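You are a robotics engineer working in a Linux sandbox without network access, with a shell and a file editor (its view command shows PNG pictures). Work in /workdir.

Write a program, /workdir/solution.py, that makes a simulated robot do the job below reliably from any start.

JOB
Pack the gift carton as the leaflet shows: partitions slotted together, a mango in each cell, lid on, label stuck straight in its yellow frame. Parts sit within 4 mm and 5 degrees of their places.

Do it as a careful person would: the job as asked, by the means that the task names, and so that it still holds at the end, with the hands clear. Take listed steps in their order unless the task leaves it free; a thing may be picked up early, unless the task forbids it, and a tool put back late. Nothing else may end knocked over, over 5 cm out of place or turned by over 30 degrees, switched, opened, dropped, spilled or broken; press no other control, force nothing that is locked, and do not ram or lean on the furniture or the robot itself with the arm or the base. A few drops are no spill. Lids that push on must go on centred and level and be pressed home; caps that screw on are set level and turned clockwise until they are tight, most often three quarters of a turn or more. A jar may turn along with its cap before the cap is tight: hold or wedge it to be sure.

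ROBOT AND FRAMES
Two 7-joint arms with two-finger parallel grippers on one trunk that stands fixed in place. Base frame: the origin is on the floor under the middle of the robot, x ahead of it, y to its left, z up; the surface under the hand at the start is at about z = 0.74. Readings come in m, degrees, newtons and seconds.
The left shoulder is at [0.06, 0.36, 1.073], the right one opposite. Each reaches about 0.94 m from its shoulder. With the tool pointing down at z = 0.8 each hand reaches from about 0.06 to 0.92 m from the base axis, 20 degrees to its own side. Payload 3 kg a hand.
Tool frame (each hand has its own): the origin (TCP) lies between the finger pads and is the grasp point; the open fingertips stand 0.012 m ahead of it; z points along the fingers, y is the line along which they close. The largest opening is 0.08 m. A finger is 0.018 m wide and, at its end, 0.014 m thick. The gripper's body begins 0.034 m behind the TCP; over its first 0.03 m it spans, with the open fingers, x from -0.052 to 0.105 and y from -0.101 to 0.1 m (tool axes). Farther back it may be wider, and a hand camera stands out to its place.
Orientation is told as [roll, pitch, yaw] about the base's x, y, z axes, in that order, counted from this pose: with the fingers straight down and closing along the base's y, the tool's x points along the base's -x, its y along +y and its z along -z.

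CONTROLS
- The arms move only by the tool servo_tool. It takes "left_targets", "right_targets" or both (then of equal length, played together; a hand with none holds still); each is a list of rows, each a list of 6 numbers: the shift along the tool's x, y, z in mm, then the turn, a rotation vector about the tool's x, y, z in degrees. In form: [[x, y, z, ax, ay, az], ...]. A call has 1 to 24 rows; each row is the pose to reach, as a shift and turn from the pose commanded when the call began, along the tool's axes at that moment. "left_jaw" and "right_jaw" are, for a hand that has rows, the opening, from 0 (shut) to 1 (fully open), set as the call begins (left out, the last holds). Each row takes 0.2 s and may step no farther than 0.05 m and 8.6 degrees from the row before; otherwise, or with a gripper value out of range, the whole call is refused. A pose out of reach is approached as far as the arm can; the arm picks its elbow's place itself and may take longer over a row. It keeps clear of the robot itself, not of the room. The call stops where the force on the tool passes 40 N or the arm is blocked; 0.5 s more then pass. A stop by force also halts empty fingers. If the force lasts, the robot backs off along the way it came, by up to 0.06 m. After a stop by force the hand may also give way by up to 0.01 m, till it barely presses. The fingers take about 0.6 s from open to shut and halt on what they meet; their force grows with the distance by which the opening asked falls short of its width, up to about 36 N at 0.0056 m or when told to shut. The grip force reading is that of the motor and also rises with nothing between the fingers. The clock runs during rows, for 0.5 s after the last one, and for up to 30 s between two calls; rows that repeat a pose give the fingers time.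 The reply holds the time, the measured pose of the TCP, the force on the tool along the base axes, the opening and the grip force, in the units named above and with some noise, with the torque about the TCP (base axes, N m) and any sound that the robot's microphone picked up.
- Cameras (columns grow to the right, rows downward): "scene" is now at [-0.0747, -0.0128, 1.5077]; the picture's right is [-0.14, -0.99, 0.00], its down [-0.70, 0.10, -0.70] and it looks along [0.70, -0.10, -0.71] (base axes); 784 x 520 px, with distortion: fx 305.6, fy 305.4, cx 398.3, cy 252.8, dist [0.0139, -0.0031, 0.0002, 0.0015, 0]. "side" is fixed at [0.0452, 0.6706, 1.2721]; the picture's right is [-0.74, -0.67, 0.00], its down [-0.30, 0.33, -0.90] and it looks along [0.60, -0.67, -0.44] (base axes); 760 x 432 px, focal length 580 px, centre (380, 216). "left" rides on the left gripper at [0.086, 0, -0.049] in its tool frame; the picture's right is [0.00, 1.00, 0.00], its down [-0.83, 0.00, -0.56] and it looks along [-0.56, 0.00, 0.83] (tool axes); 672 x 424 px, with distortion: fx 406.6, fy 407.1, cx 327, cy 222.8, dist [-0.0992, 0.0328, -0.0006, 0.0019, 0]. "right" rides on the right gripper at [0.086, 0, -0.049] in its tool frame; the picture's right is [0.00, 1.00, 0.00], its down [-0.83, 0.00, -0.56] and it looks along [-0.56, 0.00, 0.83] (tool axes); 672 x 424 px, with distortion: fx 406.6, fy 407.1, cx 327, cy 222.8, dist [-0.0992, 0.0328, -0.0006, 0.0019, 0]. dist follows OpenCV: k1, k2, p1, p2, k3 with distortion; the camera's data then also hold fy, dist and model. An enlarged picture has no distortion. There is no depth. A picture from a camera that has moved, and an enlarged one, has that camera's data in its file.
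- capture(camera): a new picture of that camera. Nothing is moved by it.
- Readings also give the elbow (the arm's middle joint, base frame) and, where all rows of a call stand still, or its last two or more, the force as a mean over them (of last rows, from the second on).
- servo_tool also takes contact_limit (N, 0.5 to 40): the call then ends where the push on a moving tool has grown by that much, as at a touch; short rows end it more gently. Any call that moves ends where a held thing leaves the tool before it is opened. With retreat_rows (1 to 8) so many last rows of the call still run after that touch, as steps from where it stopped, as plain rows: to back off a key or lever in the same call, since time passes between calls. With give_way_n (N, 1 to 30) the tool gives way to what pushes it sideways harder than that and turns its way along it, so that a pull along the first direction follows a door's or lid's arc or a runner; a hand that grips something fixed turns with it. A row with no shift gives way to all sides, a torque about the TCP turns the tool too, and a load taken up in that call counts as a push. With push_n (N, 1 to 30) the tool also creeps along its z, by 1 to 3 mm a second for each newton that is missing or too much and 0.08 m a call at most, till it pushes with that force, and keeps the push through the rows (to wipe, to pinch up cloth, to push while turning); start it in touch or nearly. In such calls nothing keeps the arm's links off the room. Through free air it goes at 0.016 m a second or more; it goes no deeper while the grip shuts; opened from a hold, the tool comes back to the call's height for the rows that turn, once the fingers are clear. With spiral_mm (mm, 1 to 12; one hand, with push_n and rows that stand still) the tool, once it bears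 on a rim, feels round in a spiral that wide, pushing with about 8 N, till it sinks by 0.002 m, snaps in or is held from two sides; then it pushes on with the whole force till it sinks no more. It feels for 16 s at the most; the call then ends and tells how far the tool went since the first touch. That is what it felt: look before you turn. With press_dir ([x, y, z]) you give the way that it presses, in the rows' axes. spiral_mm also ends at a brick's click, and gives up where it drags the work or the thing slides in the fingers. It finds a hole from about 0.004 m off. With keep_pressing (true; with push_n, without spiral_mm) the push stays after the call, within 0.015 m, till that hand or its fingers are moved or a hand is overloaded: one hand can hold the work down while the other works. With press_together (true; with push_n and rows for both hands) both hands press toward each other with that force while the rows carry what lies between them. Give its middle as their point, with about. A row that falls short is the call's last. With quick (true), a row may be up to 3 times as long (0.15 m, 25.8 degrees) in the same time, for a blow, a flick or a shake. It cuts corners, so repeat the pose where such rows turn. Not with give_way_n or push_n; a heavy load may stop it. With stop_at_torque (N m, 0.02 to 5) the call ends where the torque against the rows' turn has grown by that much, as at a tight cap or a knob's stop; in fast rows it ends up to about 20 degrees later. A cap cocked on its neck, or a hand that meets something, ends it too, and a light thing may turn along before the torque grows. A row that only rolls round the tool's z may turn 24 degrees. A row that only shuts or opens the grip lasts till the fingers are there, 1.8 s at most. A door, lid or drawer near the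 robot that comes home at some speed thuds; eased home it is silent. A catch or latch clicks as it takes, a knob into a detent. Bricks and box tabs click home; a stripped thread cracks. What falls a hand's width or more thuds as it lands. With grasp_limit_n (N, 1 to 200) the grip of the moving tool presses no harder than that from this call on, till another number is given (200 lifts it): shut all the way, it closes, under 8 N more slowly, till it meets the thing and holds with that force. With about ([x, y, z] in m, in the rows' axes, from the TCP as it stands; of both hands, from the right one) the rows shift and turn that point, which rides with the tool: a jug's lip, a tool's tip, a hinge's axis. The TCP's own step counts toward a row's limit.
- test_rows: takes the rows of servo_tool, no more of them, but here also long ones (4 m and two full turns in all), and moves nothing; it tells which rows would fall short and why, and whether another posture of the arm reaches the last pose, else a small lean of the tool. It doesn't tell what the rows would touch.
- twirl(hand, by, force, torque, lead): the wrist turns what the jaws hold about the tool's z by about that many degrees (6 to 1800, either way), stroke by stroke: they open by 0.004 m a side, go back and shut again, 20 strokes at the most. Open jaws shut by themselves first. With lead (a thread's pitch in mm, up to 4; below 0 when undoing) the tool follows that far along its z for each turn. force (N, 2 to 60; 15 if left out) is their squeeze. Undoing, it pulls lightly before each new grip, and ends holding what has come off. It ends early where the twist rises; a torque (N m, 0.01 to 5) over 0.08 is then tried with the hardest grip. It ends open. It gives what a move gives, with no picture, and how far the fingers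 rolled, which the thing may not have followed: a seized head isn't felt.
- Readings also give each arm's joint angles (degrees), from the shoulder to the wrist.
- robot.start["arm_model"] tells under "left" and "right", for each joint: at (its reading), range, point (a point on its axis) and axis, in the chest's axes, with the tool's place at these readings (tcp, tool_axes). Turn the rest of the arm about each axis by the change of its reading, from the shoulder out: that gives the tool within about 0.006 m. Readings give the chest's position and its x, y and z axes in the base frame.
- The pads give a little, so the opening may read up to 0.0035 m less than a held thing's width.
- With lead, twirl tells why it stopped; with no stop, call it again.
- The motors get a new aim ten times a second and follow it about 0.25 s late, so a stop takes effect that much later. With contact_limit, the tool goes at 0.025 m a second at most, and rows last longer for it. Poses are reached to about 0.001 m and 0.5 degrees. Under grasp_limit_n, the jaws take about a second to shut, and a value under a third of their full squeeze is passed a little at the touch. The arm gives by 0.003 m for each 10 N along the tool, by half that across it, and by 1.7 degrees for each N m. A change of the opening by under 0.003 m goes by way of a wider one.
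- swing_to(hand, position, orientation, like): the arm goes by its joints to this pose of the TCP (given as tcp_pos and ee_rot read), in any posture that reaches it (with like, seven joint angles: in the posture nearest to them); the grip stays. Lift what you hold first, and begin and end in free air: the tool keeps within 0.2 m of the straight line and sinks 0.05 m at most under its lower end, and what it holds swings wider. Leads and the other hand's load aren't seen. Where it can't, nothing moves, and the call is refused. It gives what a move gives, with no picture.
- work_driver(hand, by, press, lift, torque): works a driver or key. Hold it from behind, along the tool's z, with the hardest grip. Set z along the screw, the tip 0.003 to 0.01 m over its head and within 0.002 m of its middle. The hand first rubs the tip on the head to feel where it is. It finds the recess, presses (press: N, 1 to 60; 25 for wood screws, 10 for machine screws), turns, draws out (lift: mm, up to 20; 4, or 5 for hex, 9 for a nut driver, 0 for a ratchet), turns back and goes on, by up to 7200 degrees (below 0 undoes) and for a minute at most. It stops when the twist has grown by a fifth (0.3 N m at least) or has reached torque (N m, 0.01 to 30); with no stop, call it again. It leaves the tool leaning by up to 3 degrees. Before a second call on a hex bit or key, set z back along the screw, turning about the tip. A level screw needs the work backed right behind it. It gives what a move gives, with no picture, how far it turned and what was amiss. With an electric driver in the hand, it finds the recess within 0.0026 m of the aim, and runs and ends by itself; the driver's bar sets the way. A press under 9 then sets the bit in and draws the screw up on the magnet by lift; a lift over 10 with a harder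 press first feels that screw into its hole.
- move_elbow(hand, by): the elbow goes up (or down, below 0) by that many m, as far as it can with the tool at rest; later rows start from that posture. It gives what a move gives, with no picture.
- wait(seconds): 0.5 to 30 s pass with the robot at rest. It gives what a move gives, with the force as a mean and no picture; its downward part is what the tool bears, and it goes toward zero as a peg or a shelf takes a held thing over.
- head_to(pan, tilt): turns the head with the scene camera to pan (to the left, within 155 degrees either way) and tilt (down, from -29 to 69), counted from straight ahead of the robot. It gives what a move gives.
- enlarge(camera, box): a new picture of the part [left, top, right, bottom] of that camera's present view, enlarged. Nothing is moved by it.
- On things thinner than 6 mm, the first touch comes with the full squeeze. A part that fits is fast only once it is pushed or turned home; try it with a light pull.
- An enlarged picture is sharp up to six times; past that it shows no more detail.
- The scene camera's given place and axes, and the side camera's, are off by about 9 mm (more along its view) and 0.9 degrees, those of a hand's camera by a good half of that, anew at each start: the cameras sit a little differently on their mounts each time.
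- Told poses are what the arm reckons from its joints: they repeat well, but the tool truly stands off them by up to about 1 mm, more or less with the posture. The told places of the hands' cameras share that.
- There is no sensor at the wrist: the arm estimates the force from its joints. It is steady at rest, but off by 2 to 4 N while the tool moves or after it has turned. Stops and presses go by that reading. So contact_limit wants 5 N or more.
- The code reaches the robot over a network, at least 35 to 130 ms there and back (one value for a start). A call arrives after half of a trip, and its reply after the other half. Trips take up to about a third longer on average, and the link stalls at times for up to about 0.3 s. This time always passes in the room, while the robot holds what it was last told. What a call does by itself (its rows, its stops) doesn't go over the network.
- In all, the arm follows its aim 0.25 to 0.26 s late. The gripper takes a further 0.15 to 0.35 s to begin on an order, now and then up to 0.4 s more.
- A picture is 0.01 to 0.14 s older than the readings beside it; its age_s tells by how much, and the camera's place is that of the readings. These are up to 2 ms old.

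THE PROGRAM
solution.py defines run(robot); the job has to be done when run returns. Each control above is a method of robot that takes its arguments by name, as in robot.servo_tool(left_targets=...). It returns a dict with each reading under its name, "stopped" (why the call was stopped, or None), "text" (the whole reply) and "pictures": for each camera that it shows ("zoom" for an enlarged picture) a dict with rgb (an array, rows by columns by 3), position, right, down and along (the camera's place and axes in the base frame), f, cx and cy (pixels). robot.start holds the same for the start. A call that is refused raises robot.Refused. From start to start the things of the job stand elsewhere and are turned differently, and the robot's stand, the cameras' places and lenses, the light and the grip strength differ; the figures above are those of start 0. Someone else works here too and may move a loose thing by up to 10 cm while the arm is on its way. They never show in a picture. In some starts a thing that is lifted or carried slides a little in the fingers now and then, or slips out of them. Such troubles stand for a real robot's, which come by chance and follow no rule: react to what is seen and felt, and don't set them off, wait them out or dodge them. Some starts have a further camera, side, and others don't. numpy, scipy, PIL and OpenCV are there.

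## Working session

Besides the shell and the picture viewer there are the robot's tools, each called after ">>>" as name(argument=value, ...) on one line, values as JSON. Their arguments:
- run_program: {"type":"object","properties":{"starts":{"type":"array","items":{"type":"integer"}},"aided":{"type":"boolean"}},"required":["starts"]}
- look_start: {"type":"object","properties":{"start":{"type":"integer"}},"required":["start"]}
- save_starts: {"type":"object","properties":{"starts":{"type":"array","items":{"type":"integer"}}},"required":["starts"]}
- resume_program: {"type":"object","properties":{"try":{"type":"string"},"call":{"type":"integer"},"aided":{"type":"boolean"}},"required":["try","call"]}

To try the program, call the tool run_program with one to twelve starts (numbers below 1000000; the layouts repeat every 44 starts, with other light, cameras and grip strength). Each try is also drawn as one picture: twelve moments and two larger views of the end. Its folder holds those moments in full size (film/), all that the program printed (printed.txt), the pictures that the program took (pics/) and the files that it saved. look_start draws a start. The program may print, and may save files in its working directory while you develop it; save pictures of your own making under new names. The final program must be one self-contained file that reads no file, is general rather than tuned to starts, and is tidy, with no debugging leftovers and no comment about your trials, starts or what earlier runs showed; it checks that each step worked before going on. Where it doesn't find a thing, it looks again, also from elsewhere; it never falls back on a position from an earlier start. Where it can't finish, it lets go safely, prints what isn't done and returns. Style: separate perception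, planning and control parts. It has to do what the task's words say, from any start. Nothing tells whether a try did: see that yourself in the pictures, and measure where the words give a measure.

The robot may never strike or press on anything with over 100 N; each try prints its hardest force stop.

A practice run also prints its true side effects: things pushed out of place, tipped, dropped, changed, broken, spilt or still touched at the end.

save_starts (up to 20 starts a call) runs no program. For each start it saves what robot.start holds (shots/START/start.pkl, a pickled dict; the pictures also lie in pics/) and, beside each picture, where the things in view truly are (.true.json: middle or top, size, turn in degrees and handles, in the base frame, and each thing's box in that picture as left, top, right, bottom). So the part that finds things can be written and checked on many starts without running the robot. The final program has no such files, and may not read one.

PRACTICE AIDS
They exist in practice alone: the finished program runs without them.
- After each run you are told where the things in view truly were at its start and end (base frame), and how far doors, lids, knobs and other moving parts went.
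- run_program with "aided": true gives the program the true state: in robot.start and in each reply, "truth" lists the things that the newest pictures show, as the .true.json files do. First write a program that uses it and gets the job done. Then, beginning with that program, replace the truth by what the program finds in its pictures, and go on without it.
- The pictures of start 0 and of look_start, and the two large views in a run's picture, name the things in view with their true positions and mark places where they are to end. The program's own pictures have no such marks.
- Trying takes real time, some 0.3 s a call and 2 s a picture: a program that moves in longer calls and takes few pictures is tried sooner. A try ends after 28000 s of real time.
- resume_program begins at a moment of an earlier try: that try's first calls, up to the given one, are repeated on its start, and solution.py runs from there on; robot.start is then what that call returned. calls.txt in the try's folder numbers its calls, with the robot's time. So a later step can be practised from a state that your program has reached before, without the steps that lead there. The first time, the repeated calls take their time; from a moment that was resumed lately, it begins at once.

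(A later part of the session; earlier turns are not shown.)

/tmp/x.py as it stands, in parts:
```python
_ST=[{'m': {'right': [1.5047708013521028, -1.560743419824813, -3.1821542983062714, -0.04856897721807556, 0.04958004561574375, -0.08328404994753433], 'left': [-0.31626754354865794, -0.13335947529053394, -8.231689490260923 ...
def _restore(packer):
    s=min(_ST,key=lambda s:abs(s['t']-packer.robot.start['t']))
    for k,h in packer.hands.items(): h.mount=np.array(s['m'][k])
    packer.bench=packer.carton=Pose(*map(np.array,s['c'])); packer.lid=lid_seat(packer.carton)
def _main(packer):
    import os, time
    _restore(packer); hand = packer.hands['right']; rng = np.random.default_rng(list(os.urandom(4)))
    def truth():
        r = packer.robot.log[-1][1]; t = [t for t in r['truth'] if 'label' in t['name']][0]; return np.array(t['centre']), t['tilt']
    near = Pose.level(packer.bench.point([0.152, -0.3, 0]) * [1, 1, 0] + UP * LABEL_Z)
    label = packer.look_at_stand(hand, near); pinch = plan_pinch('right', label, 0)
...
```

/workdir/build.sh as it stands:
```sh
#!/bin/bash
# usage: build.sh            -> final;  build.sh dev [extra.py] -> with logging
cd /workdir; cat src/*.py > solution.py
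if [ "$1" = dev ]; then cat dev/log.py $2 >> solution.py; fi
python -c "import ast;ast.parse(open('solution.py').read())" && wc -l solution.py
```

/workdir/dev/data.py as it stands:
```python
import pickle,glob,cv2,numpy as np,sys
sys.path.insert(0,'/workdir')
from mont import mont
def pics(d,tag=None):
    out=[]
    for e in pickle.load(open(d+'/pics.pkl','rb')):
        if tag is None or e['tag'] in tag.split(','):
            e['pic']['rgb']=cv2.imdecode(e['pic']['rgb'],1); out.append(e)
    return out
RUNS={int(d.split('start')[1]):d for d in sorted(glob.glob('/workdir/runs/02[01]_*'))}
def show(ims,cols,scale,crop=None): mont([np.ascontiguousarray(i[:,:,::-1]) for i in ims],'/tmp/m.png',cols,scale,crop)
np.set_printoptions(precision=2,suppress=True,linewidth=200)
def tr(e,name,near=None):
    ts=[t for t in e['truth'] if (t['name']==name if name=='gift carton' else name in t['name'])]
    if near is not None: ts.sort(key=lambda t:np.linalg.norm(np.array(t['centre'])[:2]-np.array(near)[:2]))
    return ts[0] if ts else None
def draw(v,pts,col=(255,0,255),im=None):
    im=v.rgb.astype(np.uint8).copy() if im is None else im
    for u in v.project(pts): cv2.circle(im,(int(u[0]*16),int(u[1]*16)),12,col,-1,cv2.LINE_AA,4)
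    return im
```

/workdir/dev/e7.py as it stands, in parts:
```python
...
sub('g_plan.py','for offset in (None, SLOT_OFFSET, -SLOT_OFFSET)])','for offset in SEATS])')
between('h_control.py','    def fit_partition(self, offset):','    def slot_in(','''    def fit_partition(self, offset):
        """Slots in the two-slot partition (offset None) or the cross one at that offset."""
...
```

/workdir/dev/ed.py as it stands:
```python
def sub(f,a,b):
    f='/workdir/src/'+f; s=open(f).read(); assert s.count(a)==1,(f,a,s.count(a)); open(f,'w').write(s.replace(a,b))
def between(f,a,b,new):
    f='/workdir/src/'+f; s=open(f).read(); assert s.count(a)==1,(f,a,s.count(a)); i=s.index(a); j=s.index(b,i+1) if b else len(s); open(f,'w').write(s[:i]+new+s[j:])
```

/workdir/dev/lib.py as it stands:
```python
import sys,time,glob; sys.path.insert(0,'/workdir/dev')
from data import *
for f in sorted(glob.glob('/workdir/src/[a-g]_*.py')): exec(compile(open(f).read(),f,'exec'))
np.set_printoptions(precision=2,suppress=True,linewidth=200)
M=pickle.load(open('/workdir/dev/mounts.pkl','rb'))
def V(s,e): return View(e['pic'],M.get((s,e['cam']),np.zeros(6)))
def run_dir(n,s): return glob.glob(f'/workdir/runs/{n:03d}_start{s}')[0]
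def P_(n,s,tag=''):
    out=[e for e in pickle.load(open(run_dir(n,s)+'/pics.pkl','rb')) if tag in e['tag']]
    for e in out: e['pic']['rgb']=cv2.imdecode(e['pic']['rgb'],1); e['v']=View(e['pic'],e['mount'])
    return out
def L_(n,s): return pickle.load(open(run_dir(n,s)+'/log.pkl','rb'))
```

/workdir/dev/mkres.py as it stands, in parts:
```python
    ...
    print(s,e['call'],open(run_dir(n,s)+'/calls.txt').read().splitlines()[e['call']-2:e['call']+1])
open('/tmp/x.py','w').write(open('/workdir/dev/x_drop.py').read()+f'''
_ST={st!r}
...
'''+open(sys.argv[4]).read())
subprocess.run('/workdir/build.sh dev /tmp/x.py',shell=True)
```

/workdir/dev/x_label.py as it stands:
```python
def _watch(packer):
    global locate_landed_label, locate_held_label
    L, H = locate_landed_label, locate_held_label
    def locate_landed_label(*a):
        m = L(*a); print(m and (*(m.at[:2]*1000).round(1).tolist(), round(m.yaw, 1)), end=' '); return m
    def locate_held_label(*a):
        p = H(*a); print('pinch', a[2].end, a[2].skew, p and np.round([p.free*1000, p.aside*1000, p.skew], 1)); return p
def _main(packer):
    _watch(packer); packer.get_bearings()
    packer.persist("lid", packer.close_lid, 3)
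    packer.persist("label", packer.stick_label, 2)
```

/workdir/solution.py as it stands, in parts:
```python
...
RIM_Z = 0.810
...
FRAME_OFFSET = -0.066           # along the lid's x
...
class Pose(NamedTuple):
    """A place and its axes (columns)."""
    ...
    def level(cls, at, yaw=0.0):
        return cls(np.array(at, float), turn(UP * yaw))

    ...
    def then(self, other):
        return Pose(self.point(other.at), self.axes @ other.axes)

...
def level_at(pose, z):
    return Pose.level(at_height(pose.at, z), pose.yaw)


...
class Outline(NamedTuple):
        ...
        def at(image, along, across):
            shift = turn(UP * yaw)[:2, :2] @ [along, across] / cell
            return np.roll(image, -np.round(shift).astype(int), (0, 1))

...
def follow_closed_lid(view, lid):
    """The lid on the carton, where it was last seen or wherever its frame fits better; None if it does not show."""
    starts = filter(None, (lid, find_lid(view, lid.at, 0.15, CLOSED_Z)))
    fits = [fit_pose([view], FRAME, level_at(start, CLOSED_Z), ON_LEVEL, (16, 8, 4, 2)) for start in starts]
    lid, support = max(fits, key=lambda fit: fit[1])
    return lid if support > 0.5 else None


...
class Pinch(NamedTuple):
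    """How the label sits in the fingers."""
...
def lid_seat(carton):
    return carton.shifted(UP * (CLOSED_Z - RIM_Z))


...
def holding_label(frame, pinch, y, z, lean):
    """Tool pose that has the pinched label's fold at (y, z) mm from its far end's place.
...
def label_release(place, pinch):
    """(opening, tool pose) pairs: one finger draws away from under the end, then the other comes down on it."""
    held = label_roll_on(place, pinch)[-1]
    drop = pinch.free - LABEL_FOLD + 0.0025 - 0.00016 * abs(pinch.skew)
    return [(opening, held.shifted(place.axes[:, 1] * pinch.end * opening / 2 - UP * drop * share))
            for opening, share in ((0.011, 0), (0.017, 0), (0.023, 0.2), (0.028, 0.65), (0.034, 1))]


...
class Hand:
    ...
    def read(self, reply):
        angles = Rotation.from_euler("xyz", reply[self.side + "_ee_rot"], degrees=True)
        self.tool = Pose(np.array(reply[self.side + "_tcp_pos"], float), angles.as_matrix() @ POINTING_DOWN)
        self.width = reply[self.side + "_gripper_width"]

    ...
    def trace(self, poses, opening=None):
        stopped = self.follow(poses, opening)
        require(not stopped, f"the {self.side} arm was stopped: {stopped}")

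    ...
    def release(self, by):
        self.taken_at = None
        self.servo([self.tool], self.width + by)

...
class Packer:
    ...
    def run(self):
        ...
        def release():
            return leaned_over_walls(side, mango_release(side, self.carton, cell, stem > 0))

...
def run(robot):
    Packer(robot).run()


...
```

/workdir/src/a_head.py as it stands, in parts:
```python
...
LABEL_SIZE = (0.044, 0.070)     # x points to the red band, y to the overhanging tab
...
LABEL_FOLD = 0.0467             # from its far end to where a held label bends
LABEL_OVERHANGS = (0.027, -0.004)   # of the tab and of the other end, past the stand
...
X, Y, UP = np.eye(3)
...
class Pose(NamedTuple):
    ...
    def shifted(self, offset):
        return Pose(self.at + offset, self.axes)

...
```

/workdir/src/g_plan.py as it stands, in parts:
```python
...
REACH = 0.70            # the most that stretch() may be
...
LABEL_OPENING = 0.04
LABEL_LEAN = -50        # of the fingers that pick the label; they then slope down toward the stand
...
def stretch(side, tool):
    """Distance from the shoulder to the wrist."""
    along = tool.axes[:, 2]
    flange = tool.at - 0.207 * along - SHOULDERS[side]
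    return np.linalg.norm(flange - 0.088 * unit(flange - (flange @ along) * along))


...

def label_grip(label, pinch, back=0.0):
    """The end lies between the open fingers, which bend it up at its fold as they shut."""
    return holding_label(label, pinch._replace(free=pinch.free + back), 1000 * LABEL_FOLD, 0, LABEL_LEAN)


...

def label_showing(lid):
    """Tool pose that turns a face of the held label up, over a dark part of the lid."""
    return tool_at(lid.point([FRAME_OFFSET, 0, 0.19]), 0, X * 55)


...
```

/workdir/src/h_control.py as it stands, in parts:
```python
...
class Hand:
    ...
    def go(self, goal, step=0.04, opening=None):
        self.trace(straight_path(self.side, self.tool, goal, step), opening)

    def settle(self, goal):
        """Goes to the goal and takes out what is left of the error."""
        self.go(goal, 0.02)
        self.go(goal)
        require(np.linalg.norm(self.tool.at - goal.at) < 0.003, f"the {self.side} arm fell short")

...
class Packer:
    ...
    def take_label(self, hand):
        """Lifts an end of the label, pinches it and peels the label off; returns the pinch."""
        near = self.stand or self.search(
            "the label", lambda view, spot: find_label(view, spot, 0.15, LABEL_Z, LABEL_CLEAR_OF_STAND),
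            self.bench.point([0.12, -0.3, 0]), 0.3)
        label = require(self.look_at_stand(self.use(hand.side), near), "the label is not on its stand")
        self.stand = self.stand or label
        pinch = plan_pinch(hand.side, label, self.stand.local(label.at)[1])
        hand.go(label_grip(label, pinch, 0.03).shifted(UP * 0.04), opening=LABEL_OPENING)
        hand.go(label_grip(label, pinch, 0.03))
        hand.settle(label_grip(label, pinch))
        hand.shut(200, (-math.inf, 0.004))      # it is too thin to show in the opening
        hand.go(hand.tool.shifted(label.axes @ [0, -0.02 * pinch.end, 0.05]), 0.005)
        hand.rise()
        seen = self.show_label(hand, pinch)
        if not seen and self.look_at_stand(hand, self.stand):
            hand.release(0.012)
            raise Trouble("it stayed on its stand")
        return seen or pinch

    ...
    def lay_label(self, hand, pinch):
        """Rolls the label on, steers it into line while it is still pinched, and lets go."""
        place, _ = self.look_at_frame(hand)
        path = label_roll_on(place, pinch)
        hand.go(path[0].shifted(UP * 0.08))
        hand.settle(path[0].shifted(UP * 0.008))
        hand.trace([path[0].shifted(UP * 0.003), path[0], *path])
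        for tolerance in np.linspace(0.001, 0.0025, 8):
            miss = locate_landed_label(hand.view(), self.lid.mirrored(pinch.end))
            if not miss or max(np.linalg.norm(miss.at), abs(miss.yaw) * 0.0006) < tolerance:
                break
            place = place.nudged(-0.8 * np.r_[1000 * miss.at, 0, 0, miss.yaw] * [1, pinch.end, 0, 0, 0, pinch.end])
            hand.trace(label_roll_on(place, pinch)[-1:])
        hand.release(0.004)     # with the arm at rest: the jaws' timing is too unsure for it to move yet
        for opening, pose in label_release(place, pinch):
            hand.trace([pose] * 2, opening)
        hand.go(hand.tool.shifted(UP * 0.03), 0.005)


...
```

View /tmp/m.png

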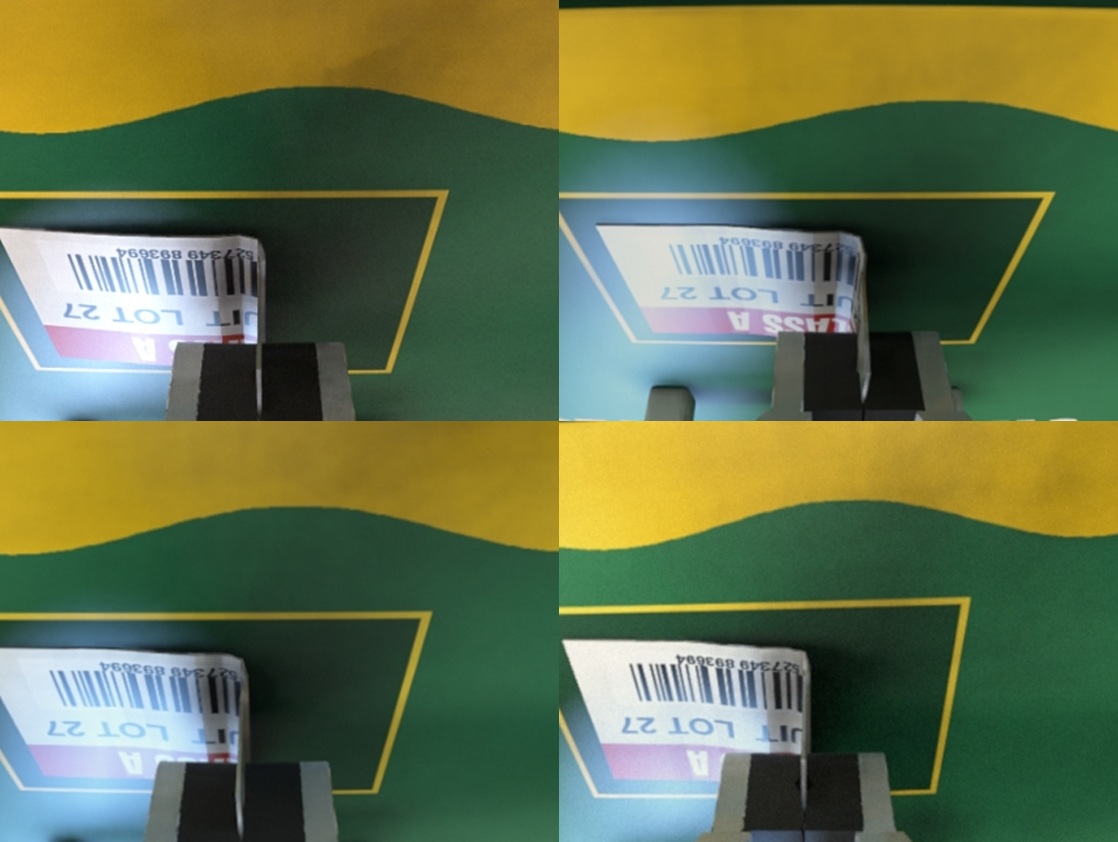

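```bash
cd /workdir/dev; python - <<'E'
from lib import *
for s in (146,147,150,118,109,112,117):
    L=L_(53,s); out=[]
    for i,(tag,r) in enumerate(L):
        if 'lay_label' not in tag or 'look' in tag or 't' not in r or 'truth' not in r: continue
        lab=[t for t in r['truth'] if 'label' in t['name']][0]
        if r['right_tcp_pos'][2]<.85: out.append(f"{r['right_tcp_pos'][2]*1000-12-813:.1f}:{round(lab['foot_top_z'][0]*1000-813)}/{round(lab['foot_top_z'][1]*1000-813)}t{lab['tilt']}")
    print(s,*out)
E
grep -n "46.2" -r src_033 src_041b | head; grep -n -A22 "def label_roll_on" src_041b/g_plan.py
```

```text
146 11.9:0/26t2 12.0:0/27t2 12.2:0/27t9 12.2:0/27t20 9.5:0/25t18 6.1:0/23t17 2.6:0/3t3
147 13.6:0/27t3 13.6:0/27t7 13.7:0/27t8 13.7:0/27t8 14.0:0/27t16 12.6:0/26t22 11.7:0/14t10 5.2:0/1t0 2.1:0/1t0
150 13.0:0/26t6 12.9:0/26t6 13.2:0/27t12 13.2:0/27t26 11.3:0/14t6 6.9:0/1t0 3.1:0/1t0
118 12.0:0/26t5 11.6:0/26t5 11.6:0/28t18 11.7:0/24t20 9.8:0/10t8 5.5:0/1t0 2.6:0/1t0
109 13.1:0/27t7 13.1:0/27t6 13.3:0/27t7 12.7:0/26t5 13.1:0/26t12 13.0:0/25t22 11.4:0/12t10 6.0:0/1t0 3.1:0/1t0
112 13.7:0/27t7 13.8:0/27t7 13.4:0/27t6 13.7:0/27t7 13.9:0/27t7 13.4:0/27t12 14.0:0/26t23 11.9:0/15t11 8.1:0/1t0 3.2:0/1t0
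117 13.2:0/26t6 13.2:0/27t6 14.0:0/27t9 13.6:0/27t8 14.1:0/28t9 13.9:0/27t9 13.6:2/27t2 13.9:0/24t2 14.1:0/21t2 11.8:0/12t2 6.6:0/2t2 4.6:0/2t2
390:def label_roll_on(place, pinch):
391-    """Tool poses: the free edge is set down on its line, and the label is rolled on from there."""
392-    edge = place.then(Pose.level([pinch.aside, -LABEL_SIZE[1] / 2, 0]))
393-    steps = [(0.40, 0.94, -25), (0.58, 0.82, -25), (0.76, 0.63, -25), (0.81, 0.50, -22), (0.85, 0.39, -18),
394-             (0.87, 0.28, -12), (0.855, 0.22, -6), (0.835, 0.21, 0)]      # in free lengths, and the lean
395-    return [finger_at(edge, 1000 * y * pinch.free, 1000 * z * pinch.free, lean, pinch.skew, 0) for y, z, lean in steps]
396-
397-
398-def label_release(place, pinch):
399-    """(opening, tool pose) pairs: one finger draws away from under the tab, then the other comes down on it."""
400-    edge = place.then(Pose.level([pinch.aside, -LABEL_SIZE[1] / 2, 0]))
401-    steps = [(0.005, 11), (0.011, 11), (0.017, 11), (0.023, 9), (0.028, 5), (0.034, 1.5)]
402-    return [(opening, finger_at(edge, 835 * pinch.free, height + 0.16 * abs(pinch.skew), 0, pinch.skew, -opening))
403-            for opening, height in steps]
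404-
405-
406-def label_presses(label):
407-    return [label.then(tool_at([x, y, FINGERTIP])) for y, xs in ((0, (-1, 1)), (-0.021, (1, -1)), (0.021, (-1, 1)))
408-            for x in np.multiply(xs, 0.011)]
```

```bash
cd /workdir/dev; cat > rs.py <<'E'
# python rs.py RUN START body.py : state of a dev run at its label step -> solution.py
from lib import *
import subprocess
n,s=int(sys.argv[1]),int(sys.argv[2]); P=P_(n,s)
m={e['cam']:e['mount'].tolist() for e in P}
e=[e for e in P if 'lay_label/look_at_frame' in e['tag']][0]
lid=follow_closed_lid(e['v'],lid_seat(Pose(*e['carton'])))
txt=open(run_dir(n,s)+'/printed.txt').read(); w=txt[txt.index('pinch'):].split(']')[0].replace('[',' ').split()
open('/tmp/x.py','w').write(f"""
def _restore(packer):
    for k,v in {m}.items(): packer.hands[k].mount=np.array(v)
    packer.lid=Pose.level({lid.at.tolist()},{lid.yaw}); packer.carton=level_at(packer.lid,RIM_Z); packer.bench=packer.carton
    return Pinch({w[1]},{float(w[3])/1000},{float(w[4])/1000},{w[5]})
def _say(packer,tag):
    r=packer.robot.log[-1][1]; lab=[t for t in r['truth'] if 'label' in t['name']][0]; lid=[t for t in r['truth'] if 'lid' in t['name']][0]
    c=np.array(lid['centre'])+[-.066,0,0]
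    print(tag,round(r['right_tcp_pos'][2]*1000-825,1),round(r['right_ft_force'][2]),'lab',((np.array(lab['centre'])-c)[:2]*1000).round().astype(int),round(lab['foot_top_z'][0]*1000-813),round(lab['foot_top_z'][1]*1000-813),'t',lab['tilt'],lab['yaw'])
"""+open(sys.argv[3]).read())
print([ (e['call'],e['tag'][-20:]) for e in P if 'lay_label' in e['tag']])
subprocess.run(['/workdir/build.sh','dev','/tmp/x.py'])
E
cat > r_rel.py <<'E'
def _main(packer):
    pinch=_restore(packer); hand=packer.hands['right']; place=packer.lid.then(Pose.level(FRAME_OFFSET*X))
    hand.trace([holding_label(place, pinch, 46.5, z, 0) for z in (2,0,-1.5)]); _say(packer,'press')
    hand.release(0.004); _say(packer,'rel')
    for opening, pose in label_release(place, pinch):
        hand.trace([pose] * 2, opening); _say(packer,opening)
E
python rs.py 53 146 r_rel.py; sed -n 82,87p ../runs/053_start146/calls.txt | cut -c1-100
```

```text
1948 solution.py
[(79, 'k_at_frame/look/view'), (84, 'label/lay_label/view')]
82 130.0 s servo_tool
83 132.7 s servo_tool
84 132.8 s capture
85 134.1 s servo_tool
86 135.2 s servo_tool
87 136.4 s servo_tool
```

>>> resume_program(try="053_start146", call=84, aided=true)

```text
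start 146: the program ran to its end; ended at 142 s after 7 calls; force stops 0; side effects: none; picture: runs/054_start146/film.png
truly, at the start (base frame, m): two-slot partition middle [0.645, 0.205, 0.774], turned 0.0 degrees; one-slot partition middle [0.645, 0.24, 0.774], turned 0.0 degrees; one-slot partition middle [0.645, 0.275, 0.774], turned 0.0 degrees; gift mango middle [0.535, 0.345, 0.773], turned 2.0 degrees; gift mango middle [0.536, 0.444, 0.773], turned 175.0 degrees; gift mango middle [0.65, 0.352, 0.772], turned -4.0 degrees; gift mango middle [0.653, 0.435, 0.773], turned 1.0 degrees; gift mango middle [0.771, 0.355, 0.773], turned -178.0 degrees; gift mango middle [0.77, 0.436, 0.773], turned -4.0 degrees; carton lid middle [0.64, -0.338, 0.774], turned -3.0 degrees; class label middle [0.797, -0.26, 0.808], turned -90.0 degrees; gift carton middle [0.645, 0.04, 0.779], turned -90.0 degrees; gift carton board middle [0.645, 0.04, 0.774], turned -90.0 degrees; gift carton leaflet middle [0.935, 0.04, 0.873], turned -90.0 degrees; folded orange t-shirt middle [0.643, 0.658, 0.769], turned -89.0 degrees
truly, at the end (base frame, m): two-slot partition middle [0.645, 0.205, 0.774], turned 0.0 degrees; one-slot partition middle [0.645, 0.24, 0.774], turned 0.0 degrees; one-slot partition middle [0.645, 0.275, 0.774], turned 0.0 degrees; gift mango middle [0.535, 0.345, 0.773], turned 2.0 degrees; gift mango middle [0.536, 0.444, 0.773], turned 175.0 degrees; gift mango middle [0.65, 0.352, 0.772], turned -4.0 degrees; gift mango middle [0.653, 0.435, 0.773], turned 1.0 degrees; gift mango middle [0.771, 0.355, 0.773], turned -178.0 degrees; gift mango middle [0.77, 0.436, 0.773], turned -4.0 degrees; carton lid middle [0.646, 0.041,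 0.81], turned -90.0 degrees; class label middle [0.581, 0.041, 0.813], turned -90.0 degrees; gift carton middle [0.645, 0.04, 0.779], turned -90.0 degrees; gift carton board middle [0.645, 0.04, 0.774], turned -90.0 degrees; gift carton leaflet middle [0.935, 0.04, 0.873], turned -90.0 degrees; folded orange t-shirt middle [0.643, 0.658, 0.769], turned -89.0 degrees; folded orange t-shirt middle [0.637, 0.663, 0.75], turned -91.0 degrees
press 9.6 3 lab [  0 -11] 0 24 t 0 -90.0
rel 9.6 0 lab [  0 -10] 0 24 t 1 -90.0
0.011 9.6 0 lab [ 0 -7] 0 25 t 5 -90.0
0.017 11.9 0 lab [ 1 -4] 0 25 t 24 -90.0
0.023 9.8 -1 lab [ 1 -1] 0 15 t 9 -90.0
0.028 6.1 -2 lab [1 0] 0 1 t 0 -90.0
0.034 2.4 0 lab [1 0] 0 1 t 0 -90.0
```

```bash
cd /workdir/dev; python - <<'E'
from ed import *
between('g_plan.py','def label_grip(label, pinch, back=0.0):','def label_showing','''def label_grip(label, pinch, back):
    """Tool pose that has the label's end bent up at its fold, drawn back along the fingers by so much."""
    return holding_label(label, pinch._replace(free=pinch.free + back), 1000 * LABEL_FOLD, 0, LABEL_LEAN)


def label_lead(opening):
    """The label's end clings to the lower finger as that lifts it; till they shut, the fingers lead by this much."""
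    end = LABEL_SIZE[1] - LABEL_FOLD
    return end - max(math.sqrt(end ** 2 - (opening / 2) ** 2), end * math.sin(math.radians(-LABEL_LEAN)))


def label_pick(label, pinch):
    """(opening, tool pose) pairs that bend the end up without pushing the label along its stand."""
    return [(opening, label_grip(label, pinch, -label_lead(opening)))
            for opening in (LABEL_OPENING, 0.026, 0.021, 0.015, 0.007)]


def plan_pinch(side, label, slid):
    """At the end that hangs over more, once the label has slid that far along its stand; skewed to be in reach."""
    overhang, end = max((LABEL_OVERHANGS[0] + slid, 1), (LABEL_OVERHANGS[1] - slid, -1))
    short_of_stand = (LABEL_SIZE[1] - LABEL_FOLD - overhang) * math.sin(math.radians(-LABEL_LEAN)) + 0.004
    free = LABEL_FOLD + label_lead(LABEL_OPENING) + max(0.003, short_of_stand)
    pinches = [Pinch(end, free + 0.00015 * skew, 0.0, skew) for skew in range(21)]
    return next((pinch for pinch in pinches if stretch(side, label_grip(label, pinch, 0.025)) < REACH), pinches[-1])


''')
sub('g_plan.py','''def label_release(place, pinch):''','''def label_press_down(place, pinch):
    """Tool poses that push the fold onto the lid, so that the glue takes before the fingers open."""
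    return [holding_label(place, pinch, 46.5, z, 0) for z in (2, 0, -2)]


def label_release(place, pinch):''')
sub('h_control.py','''        hand.go(label_grip(label, pinch, 0.03).shifted(UP * 0.04), opening=LABEL_OPENING)
        hand.go(label_grip(label, pinch, 0.03))
        hand.settle(label_grip(label, pinch))
''','''        ready, (_, round_it), *closing = label_grip(label, pinch, 0.025), *label_pick(label, pinch)
        hand.go(ready.shifted(UP * 0.04), opening=LABEL_OPENING)
        hand.go(ready)
        hand.settle(round_it)
        for opening, pose in closing:
            hand.trace([pose] * 2, opening)
''')
sub('h_control.py','''        hand.release(0.004)     # with the arm at rest: the jaws' timing is too unsure for it to move yet
''','''        hand.trace(label_press_down(place, pinch))
        hand.release(0.004)     # with the arm at rest, as the jaws answer late
''')
sub('h_control.py','np.linspace(0.001, 0.0025, 8)','np.linspace(0.0012, 0.003, 7)')
sub('h_control.py','"""Rolls the label on, steers it into line while it is still pinched, and lets go."""','"""Rolls the label on, steers it into line while it is still pinched, presses it down and lets go."""')
E
cd ..; sed -i 's/ready, (_, round_it), \*closing = label_grip(label, pinch, 0.025), \*label_pick(label, pinch)/ready, pick = label_grip(label, pinch, 0.025), label_pick(label, pinch)/; s/hand.settle(round_it)/hand.settle(pick[0][1])/; s/for opening, pose in closing:/for opening, pose in pick[1:]:/' src/h_control.py; grep -n -A22 "def take_label" src/h_control.py; ./build.sh dev dev/x_label.py
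```

```text
588:    def take_label(self, hand):
589-        """Lifts an end of the label, pinches it and peels the label off; returns the pinch."""
590-        near = self.stand or self.search(
591-            "the label", lambda view, spot: find_label(view, spot, 0.15, LABEL_Z, LABEL_CLEAR_OF_STAND),
592-            self.bench.point([0.12, -0.3, 0]), 0.3)
593-        label = require(self.look_at_stand(self.use(hand.side), near), "the label is not on its stand")
594-        self.stand = self.stand or label
595-        pinch = plan_pinch(hand.side, label, self.stand.local(label.at)[1])
596-        ready, pick = label_grip(label, pinch, 0.025), label_pick(label, pinch)
597-        hand.go(ready.shifted(UP * 0.04), opening=LABEL_OPENING)
598-        hand.go(ready)
599-        hand.settle(pick[0][1])
600-        for opening, pose in pick[1:]:
601-            hand.trace([pose] * 2, opening)
602-        hand.shut(200, (-math.inf, 0.004))      # it is too thin to show in the opening
603-        hand.go(hand.tool.shifted(label.axes @ [0, -0.02 * pinch.end, 0.05]), 0.005)
604-        hand.rise()
605-        seen = self.show_label(hand, pinch)
606-        if not seen and self.look_at_stand(hand, self.stand):
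607-            hand.release(0.012)
608-            raise Trouble("it stayed on its stand")
609-        return seen or pinch
610-
1966 solution.py
```

>>> run_program(starts=[112,117,150,118,146,147,151,152], aided=true)

```text
start 112: the program ran to its end; ended at 258 s after 171 calls; force stops 0; side effects: none; picture: runs/055_start112/film.png
truly, at the start (base frame, m): two-slot partition middle [0.695, 0.205, 0.774], turned 0.0 degrees; one-slot partition middle [0.695, 0.24, 0.774], turned 0.0 degrees; one-slot partition middle [0.695, 0.275, 0.774], turned 0.0 degrees; gift mango middle [0.585, 0.345, 0.773], turned 2.0 degrees; gift mango middle [0.586, 0.444, 0.773], turned 175.0 degrees; gift mango middle [0.7, 0.352, 0.772], turned -4.0 degrees; gift mango middle [0.703, 0.435, 0.773], turned 1.0 degrees; gift mango middle [0.821, 0.355, 0.773], turned -178.0 degrees; gift mango middle [0.82, 0.436, 0.773], turned -4.0 degrees; carton lid middle [0.603, -0.346, 0.773], turned -87.0 degrees; class label middle [0.847, -0.26, 0.808], turned -90.0 degrees; gift carton middle [0.695, 0.04, 0.779], turned -90.0 degrees; gift carton board middle [0.695, 0.04, 0.774], turned -90.0 degrees; gift carton leaflet middle [0.991, -0.016, 0.873], turned -91.0 degrees
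truly, at the end (base frame, m): two-slot partition middle [0.695, 0.205, 0.774], turned 0.0 degrees; one-slot partition middle [0.695, 0.24, 0.774], turned 0.0 degrees; one-slot partition middle [0.695, 0.275, 0.774], turned 0.0 degrees; gift mango middle [0.585, 0.345, 0.773], turned 2.0 degrees; gift mango middle [0.586, 0.444, 0.773], turned 175.0 degrees; gift mango middle [0.7, 0.352, 0.772], turned -4.0 degrees; gift mango middle [0.703, 0.435, 0.773], turned 1.0 degrees; gift mango middle [0.821, 0.355, 0.773], turned -178.0 degrees; gift mango middle [0.82, 0.436, 0.773], turned -4.0 degrees; carton lid middle [0.704, 0.05, 0.81], turned -91.0 degrees; class label middle [0.634, 0.049, 0.813], turned -91.0 degrees; gift carton middle [0.703, 0.048, 0.779], turned -91.0 degrees; gift carton board middle [0.695, 0.04, 0.774], turned -90.0 degrees; gift carton leaflet middle [0.991, -0.016, 0.873], turned -91.0 degrees; folded orange t-shirt middle [0.693, 0.658, 0.769], turned -89.0 degrees; folded orange t-shirt middle [0.687, 0.663, 0.75], turned -91.0 degrees
lid: it slipped out of the fingers
pinch 1 17 [55.9 -1.2 17.7]
(-3.3, -2.2, 0.5) (-1.7, -2.8, -1.0) (-2.3, -2.5, 0.5) (-2.3, -2.5, 0.5) None The label is 3.5 mm and 0.1 degrees off its place.

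start 117: the program ran to its end; ended at 191 s after 128 calls; force stops 0; side effects: none; picture: runs/055_start117/film.png
truly, at the start (base frame, m): two-slot partition middle [0.695, 0.205, 0.774], turned 0.0 degrees; one-slot partition middle [0.695, 0.24, 0.774], turned 0.0 degrees; one-slot partition middle [0.695, 0.275, 0.774], turned 0.0 degrees; gift mango middle [0.585, 0.345, 0.773], turned 2.0 degrees; gift mango middle [0.586, 0.444, 0.773], turned 175.0 degrees; gift mango middle [0.7, 0.352, 0.772], turned -4.0 degrees; gift mango middle [0.703, 0.435, 0.773], turned 1.0 degrees; gift mango middle [0.821, 0.355, 0.773], turned -178.0 degrees; gift mango middle [0.82, 0.436, 0.773], turned -4.0 degrees; carton lid middle [0.635, -0.283, 0.774], turned 89.0 degrees; class label middle [0.847, -0.26, 0.808], turned -90.0 degrees; gift carton middle [0.695, 0.04, 0.779], turned -90.0 degrees; gift carton board middle [0.695, 0.04, 0.774], turned -90.0 degrees; folded orange t-shirt middle [0.693, 0.658, 0.769], turned -89.0 degrees; folded orange t-shirt middle [0.687, 0.663, 0.75], turned -91.0 degrees; gift carton leaflet middle [0.985, 0.04, 0.873], turned -90.0 degrees
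truly, at the end (base frame, m): two-slot partition middle [0.695, 0.205, 0.774], turned 0.0 degrees; one-slot partition middle [0.695, 0.24, 0.774], turned 0.0 degrees; one-slot partition middle [0.695, 0.275, 0.774], turned 0.0 degrees; gift mango middle [0.585, 0.345, 0.773], turned 2.0 degrees; gift mango middle [0.586, 0.444, 0.773], turned 175.0 degrees; gift mango middle [0.7, 0.352, 0.772], turned -4.0 degrees; gift mango middle [0.703, 0.435, 0.773], turned 1.0 degrees; gift mango middle [0.821, 0.355, 0.773], turned -178.0 degrees; gift mango middle [0.82, 0.435, 0.773], turned -4.0 degrees; carton lid middle [0.696, 0.04, 0.81], turned -90.0 degrees; class label middle [0.629, 0.038, 0.813], turned -90.0 degrees; gift carton middle [0.695, 0.04, 0.779], turned -90.0 degrees; gift carton board middle [0.695, 0.04, 0.774], turned -90.0 degrees; gift carton leaflet middle [0.985, 0.04, 0.873], turned -90.0 degrees; folded orange t-shirt middle [0.693, 0.658, 0.769], turned -89.0 degrees; folded orange t-shirt middle [0.687, 0.663, 0.75], turned -91.0 degrees
pinch 1 17 [56.3 -0.8 16.9]
(-1.2, -1.5, 0.0) (-0.5, -1.3, -0.5) The label is 1.3 mm and 0.0 degrees off its place.

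start 150: the program ran to its end; ended at 241 s after 164 calls; force stops 0; side effects: none; picture: runs/055_start150/film.png
truly, at the start (base frame, m): two-slot partition middle [0.695, 0.155, 0.774], turned 0.0 degrees; one-slot partition middle [0.695, 0.19, 0.774], turned 0.0 degrees; one-slot partition middle [0.695, 0.225, 0.774], turned 0.0 degrees; gift mango middle [0.585, 0.295, 0.773], turned 2.0 degrees; gift mango middle [0.586, 0.394, 0.773], turned 175.0 degrees; gift mango middle [0.7, 0.302, 0.772], turned -4.0 degrees; gift mango middle [0.703, 0.385, 0.773], turned 1.0 degrees; gift mango middle [0.821, 0.304, 0.773], turned -178.0 degrees; gift mango middle [0.82, 0.385, 0.773], turned -4.0 degrees; carton lid middle [0.681, -0.311, 0.774], turned 91.0 degrees; class label middle [0.847, -0.31, 0.808], turned -90.0 degrees; gift carton middle [0.695, -0.01, 0.779], turned -90.0 degrees; gift carton board middle [0.695, -0.01, 0.774], turned -90.0 degrees; folded orange t-shirt middle [0.694, 0.607, 0.769], turned -89.0 degrees; folded orange t-shirt middle [0.688, 0.613, 0.75], turned -91.0 degrees; gift carton leaflet middle [0.985, -0.01, 0.873], turned -90.0 degrees
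truly, at the end (base frame, m): two-slot partition middle [0.695, 0.155, 0.774], turned 0.0 degrees; one-slot partition middle [0.695, 0.19, 0.774], turned 0.0 degrees; one-slot partition middle [0.695, 0.225, 0.774], turned 0.0 degrees; gift mango middle [0.585, 0.295, 0.773], turned 2.0 degrees; gift mango middle [0.586, 0.394, 0.773], turned 175.0 degrees; gift mango middle [0.7, 0.302, 0.772], turned -4.0 degrees; gift mango middle [0.703, 0.385, 0.773], turned 1.0 degrees; gift mango middle [0.821, 0.304, 0.773], turned -178.0 degrees; gift mango middle [0.82, 0.385, 0.773], turned -4.0 degrees; carton lid middle [0.694, -0.014, 0.81], turned -90.0 degrees; class label middle [0.628, -0.009, 0.813], turned -90.0 degrees; folded orange t-shirt middle [0.694, 0.607, 0.769], turned -89.0 degrees; folded orange t-shirt middle [0.688, 0.613, 0.75], turned -91.0 degrees
pinch 1 13 [55.5 -0.  13.8]
(0.7, -1.7, 0.5) (1.5, -1.6, -0.5) (0.0, -0.5, -0.0) The label is 5.6 mm and 0.4 degrees off its place.
label: it is not straight in its frame
The label is 8.0 mm and 0.4 degrees off its place.
label: it is not straight in its frame

start 118: the program ran to its end; ended at 191 s after 126 calls; force stops 0; side effects: none; picture: runs/055_start118/film.png
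truly, at the start (base frame, m): two-slot partition middle [0.695, 0.055, 0.774], turned 0.0 degrees; one-slot partition middle [0.695, 0.09, 0.774], turned 0.0 degrees; one-slot partition middle [0.695, 0.125, 0.774], turned 0.0 degrees; gift mango middle [0.585, 0.195, 0.773], turned 2.0 degrees; gift mango middle [0.586, 0.294, 0.773], turned 175.0 degrees; gift mango middle [0.7, 0.202, 0.772], turned -4.0 degrees; gift mango middle [0.703, 0.285, 0.773], turned 1.0 degrees; gift mango middle [0.821, 0.204, 0.773], turned -178.0 degrees; gift mango middle [0.82, 0.285, 0.773], turned -4.0 degrees; carton lid middle [0.637, -0.456, 0.774], turned 10.0 degrees; class label middle [0.847, -0.41, 0.808], turned -90.0 degrees; gift carton middle [0.695, -0.11, 0.779], turned -90.0 degrees; gift carton board middle [0.695, -0.11, 0.774], turned -90.0 degrees; folded orange t-shirt middle [0.694, 0.507, 0.769], turned -89.0 degrees; folded orange t-shirt middle [0.688, 0.513, 0.75], turned -91.0 degrees
truly, at the end (base frame, m): two-slot partition middle [0.695, 0.055, 0.774], turned 0.0 degrees; one-slot partition middle [0.695, 0.09, 0.774], turned 0.0 degrees; one-slot partition middle [0.695, 0.125, 0.774], turned 0.0 degrees; gift mango middle [0.585, 0.195, 0.773], turned 2.0 degrees; gift mango middle [0.586, 0.294, 0.773], turned 175.0 degrees; gift mango middle [0.7, 0.202, 0.772], turned -4.0 degrees; gift mango middle [0.703, 0.285, 0.773], turned 1.0 degrees; gift mango middle [0.821, 0.204, 0.773], turned -178.0 degrees; gift mango middle [0.82, 0.285, 0.773], turned -4.0 degrees; carton lid middle [0.695, -0.108, 0.81], turned -90.0 degrees; class label middle [0.628, -0.108, 0.813], turned -90.0 degrees; gift carton middle [0.695, -0.109, 0.779],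 turned -90.0 degrees; gift carton board middle [0.695, -0.11, 0.774], turned -90.0 degrees; folded orange t-shirt middle [0.694, 0.507, 0.769], turned -89.0 degrees; folded orange t-shirt middle [0.688, 0.513, 0.75], turned -91.0 degrees; gift carton leaflet middle [0.988, -0.171, 0.873], turned -91.0 degrees
pinch 1 6 [55.5  1.   6.6]
(-1.2, 0.5, -0.5) (-0.6, 0.7, -1.0) The label is 0.8 mm and 0.3 degrees off its place.

start 146: the program ran to its end; ended at 188 s after 136 calls; force stops 0; side effects: none; picture: runs/055_start146/film.png
truly, at the start (base frame, m): two-slot partition middle [0.645, 0.205, 0.774], turned 0.0 degrees; one-slot partition middle [0.645, 0.24, 0.774], turned 0.0 degrees; one-slot partition middle [0.645, 0.275, 0.774], turned 0.0 degrees; gift mango middle [0.535, 0.345, 0.773], turned 2.0 degrees; gift mango middle [0.536, 0.444, 0.773], turned 175.0 degrees; gift mango middle [0.65, 0.352, 0.772], turned -4.0 degrees; gift mango middle [0.653, 0.435, 0.773], turned 1.0 degrees; gift mango middle [0.771, 0.355, 0.773], turned -178.0 degrees; gift mango middle [0.77, 0.436, 0.773], turned -4.0 degrees; carton lid middle [0.64, -0.338, 0.774], turned -3.0 degrees; class label middle [0.797, -0.26, 0.808], turned -90.0 degrees; gift carton middle [0.645, 0.04, 0.779], turned -90.0 degrees; gift carton board middle [0.645, 0.04, 0.774], turned -90.0 degrees; gift carton leaflet middle [0.935, 0.04, 0.873], turned -90.0 degrees; folded orange t-shirt middle [0.643, 0.658, 0.769], turned -89.0 degrees
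truly, at the end (base frame, m): two-slot partition middle [0.645, 0.205, 0.774], turned 0.0 degrees; one-slot partition middle [0.645, 0.24, 0.774], turned 0.0 degrees; one-slot partition middle [0.645, 0.275, 0.774], turned 0.0 degrees; gift mango middle [0.535, 0.345, 0.773], turned 2.0 degrees; gift mango middle [0.536, 0.444, 0.773], turned 175.0 degrees; gift mango middle [0.65, 0.352, 0.772], turned -4.0 degrees; gift mango middle [0.653, 0.435, 0.773], turned 1.0 degrees; gift mango middle [0.771, 0.355, 0.773], turned -178.0 degrees; gift mango middle [0.77, 0.435, 0.773], turned -4.0 degrees; carton lid middle [0.645, 0.049, 0.81], turned -90.0 degrees; class label middle [0.579, 0.046, 0.813], turned -90.0 degrees; gift carton middle [0.645, 0.048, 0.779], turned -90.0 degrees; gift carton board middle [0.645, 0.04, 0.774], turned -90.0 degrees; folded orange t-shirt middle [0.643, 0.658, 0.769], turned -89.0 degrees; gift carton leaflet middle [0.935, 0.04, 0.873], turned -90.0 degrees; folded orange t-shirt middle [0.637, 0.663, 0.75], turned -91.0 degrees
pinch 1 5 [54.7  0.   5.9]
(-0.6, -2.1, 1.5) (0.5, -2.3, -0.5) (-0.1, -2.4, 1.0) (1.1, -2.4, -1.0) (0.8, -2.3, -0.5) (0.6, 7.9, -0.5) (0.3, -2.1, -0.5) The label is 3.0 mm and 0.2 degrees off its place.

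start 147: the program ran to its end; ended at 183 s after 124 calls; force stops 0; side effects: none; picture: runs/055_start147/film.png
truly, at the start (base frame, m): two-slot partition middle [0.645, 0.005, 0.774], turned 0.0 degrees; one-slot partition middle [0.645, 0.04, 0.774], turned 0.0 degrees; one-slot partition middle [0.645, 0.075, 0.774], turned 0.0 degrees; gift mango middle [0.535, 0.145, 0.773], turned 2.0 degrees; gift mango middle [0.536, 0.244, 0.773], turned 175.0 degrees; gift mango middle [0.65, 0.152, 0.772], turned -4.0 degrees; gift mango middle [0.653, 0.235, 0.773], turned 1.0 degrees; gift mango middle [0.771, 0.154, 0.773], turned -178.0 degrees; gift mango middle [0.77, 0.235, 0.773], turned -4.0 degrees; carton lid middle [0.596, -0.505, 0.774], turned -101.0 degrees; class label middle [0.797, -0.46, 0.808], turned -90.0 degrees; gift carton middle [0.645, -0.16, 0.779], turned -90.0 degrees; gift carton board middle [0.645, -0.16, 0.774], turned -90.0 degrees; folded orange t-shirt middle [0.644, 0.457, 0.769], turned -89.0 degrees; folded orange t-shirt middle [0.638, 0.463, 0.75], turned -91.0 degrees; gift carton leaflet middle [0.941, -0.145, 0.873], turned -91.0 degrees
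truly, at the end (base frame, m): two-slot partition middle [0.645, 0.005, 0.774], turned 0.0 degrees; one-slot partition middle [0.645, 0.04, 0.774], turned 0.0 degrees; one-slot partition middle [0.645, 0.075, 0.774], turned 0.0 degrees; gift mango middle [0.535, 0.145, 0.773], turned 2.0 degrees; gift mango middle [0.536, 0.244, 0.773], turned 175.0 degrees; gift mango middle [0.65, 0.152, 0.772], turned -4.0 degrees; gift mango middle [0.653, 0.235, 0.773], turned 1.0 degrees; gift mango middle [0.771, 0.154, 0.773], turned -178.0 degrees; gift mango middle [0.77, 0.235, 0.773], turned -4.0 degrees; carton lid middle [0.644, -0.159, 0.81], turned -90.0 degrees; class label middle [0.578, -0.157, 0.813], turned -90.0 degrees; gift carton middle [0.645, -0.16, 0.779], turned -90.0 degrees; gift carton board middle [0.645, -0.16, 0.774], turned -90.0 degrees; folded orange t-shirt middle [0.644, 0.457, 0.769], turned -89.0 degrees; folded orange t-shirt middle [0.638, 0.463, 0.75], turned -91.0 degrees; gift carton leaflet middle [0.941, -0.145, 0.873], turned -91.0 degrees
pinch 1 0 [57.1 -0.4 -0.4]
(-0.6, 1.0, 0.5) The label is 1.5 mm and 0.1 degrees off its place.

start 151: the program ran to its end; ended at 181 s after 126 calls; force stops 0; side effects: none; picture: runs/055_start151/film.png
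truly, at the start (base frame, m): two-slot partition middle [0.645, 0.155, 0.774], turned 0.0 degrees; one-slot partition middle [0.645, 0.19, 0.774], turned 0.0 degrees; one-slot partition middle [0.645, 0.225, 0.774], turned 0.0 degrees; gift mango middle [0.535, 0.295, 0.773], turned 2.0 degrees; gift mango middle [0.536, 0.394, 0.773], turned 175.0 degrees; gift mango middle [0.65, 0.302, 0.772], turned -4.0 degrees; gift mango middle [0.653, 0.385, 0.773], turned 1.0 degrees; gift mango middle [0.771, 0.305, 0.773], turned -178.0 degrees; gift mango middle [0.77, 0.386, 0.773], turned -4.0 degrees; carton lid middle [0.555, -0.313, 0.774], turned -158.0 degrees; class label middle [0.797, -0.31, 0.808], turned -90.0 degrees; gift carton middle [0.645, -0.01, 0.779], turned -90.0 degrees; gift carton board middle [0.645, -0.01, 0.774], turned -90.0 degrees; gift carton leaflet middle [0.935, -0.01, 0.873], turned -90.0 degrees; folded orange t-shirt middle [0.643, 0.608, 0.769], turned -89.0 degrees; folded orange t-shirt middle [0.637, 0.613, 0.75], turned -91.0 degrees
truly, at the end (base frame, m): two-slot partition middle [0.645, 0.155, 0.774], turned 0.0 degrees; one-slot partition middle [0.645, 0.19, 0.774], turned 0.0 degrees; one-slot partition middle [0.645, 0.225, 0.774], turned 0.0 degrees; gift mango middle [0.535, 0.295, 0.773], turned 2.0 degrees; gift mango middle [0.536, 0.394, 0.773], turned 175.0 degrees; gift mango middle [0.65, 0.302, 0.772], turned -4.0 degrees; gift mango middle [0.653, 0.385, 0.773], turned 1.0 degrees; gift mango middle [0.771, 0.305, 0.773], turned -178.0 degrees; gift mango middle [0.77, 0.386, 0.773], turned -4.0 degrees; carton lid middle [0.645, -0.008, 0.81], turned -90.0 degrees; class label middle [0.578, -0.008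, 0.813], turned -91.0 degrees; gift carton middle [0.645, -0.009, 0.779], turned -90.0 degrees; gift carton board middle [0.645, -0.01, 0.774], turned -90.0 degrees; folded orange t-shirt middle [0.643, 0.608, 0.769], turned -89.0 degrees; folded orange t-shirt middle [0.637, 0.613, 0.75], turned -91.0 degrees; gift carton leaflet middle [0.935, -0.01, 0.873], turned -90.0 degrees
pinch 1 0 [53.1 -1.8  2.3]
(-3.5, -0.4, 2.0) (-0.6, -0.1, -1.5) The label is 0.2 mm and 1.4 degrees off its place.

start 152: the program ran to its end; ended at 190 s after 128 calls; force stops 0; side effects: none; picture: runs/055_start152/film.png
truly, at the start (base frame, m): two-slot partition middle [0.645, 0.105, 0.774], turned 0.0 degrees; one-slot partition middle [0.645, 0.14, 0.774], turned 0.0 degrees; one-slot partition middle [0.645, 0.175, 0.774], turned 0.0 degrees; gift mango middle [0.535, 0.245, 0.773], turned 2.0 degrees; gift mango middle [0.536, 0.344, 0.773], turned 175.0 degrees; gift mango middle [0.65, 0.252, 0.772], turned -4.0 degrees; gift mango middle [0.653, 0.335, 0.773], turned 1.0 degrees; gift mango middle [0.771, 0.254, 0.773], turned -178.0 degrees; gift mango middle [0.77, 0.335, 0.773], turned -4.0 degrees; carton lid middle [0.541, -0.376, 0.774], turned -179.0 degrees; class label middle [0.797, -0.36, 0.808], turned -90.0 degrees; gift carton middle [0.645, -0.06, 0.779], turned -90.0 degrees; gift carton board middle [0.645, -0.06, 0.774], turned -90.0 degrees; gift carton leaflet middle [0.942, -0.072, 0.873], turned -90.0 degrees; folded orange t-shirt middle [0.644, 0.557, 0.769], turned -89.0 degrees; folded orange t-shirt middle [0.638, 0.563, 0.75], turned -91.0 degrees
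truly, at the end (base frame, m): two-slot partition middle [0.645, 0.105, 0.774], turned 0.0 degrees; one-slot partition middle [0.645, 0.14, 0.774], turned 0.0 degrees; one-slot partition middle [0.645, 0.175, 0.774], turned 0.0 degrees; gift mango middle [0.535, 0.245, 0.773], turned 2.0 degrees; gift mango middle [0.536, 0.344, 0.773], turned 175.0 degrees; gift mango middle [0.65, 0.252, 0.772], turned -4.0 degrees; gift mango middle [0.653, 0.335, 0.773], turned 1.0 degrees; gift mango middle [0.771, 0.254, 0.773], turned -178.0 degrees; gift mango middle [0.77, 0.335, 0.773], turned -4.0 degrees; carton lid middle [0.645, -0.055, 0.81], turned -89.0 degrees; class label middle [0.578, -0.057, 0.813], turned -88.0 degrees; gift carton middle [0.646, -0.057, 0.779], turned -89.0 degrees; gift carton board middle [0.645, -0.06, 0.774], turned -90.0 degrees; folded orange t-shirt middle [0.644, 0.557, 0.769], turned -89.0 degrees; folded orange t-shirt middle [0.638, 0.563, 0.75], turned -91.0 degrees; gift carton leaflet middle [0.942, -0.072, 0.873], turned -90.0 degrees
pinch 1 0 [54.5 -0.7  1.8]
(-0.6, -1.4, -1.5) (-1.0, -1.3, -0.5) (-1.2, -1.3, 0.0) The label is 1.7 mm and 1.0 degrees off its place.
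```

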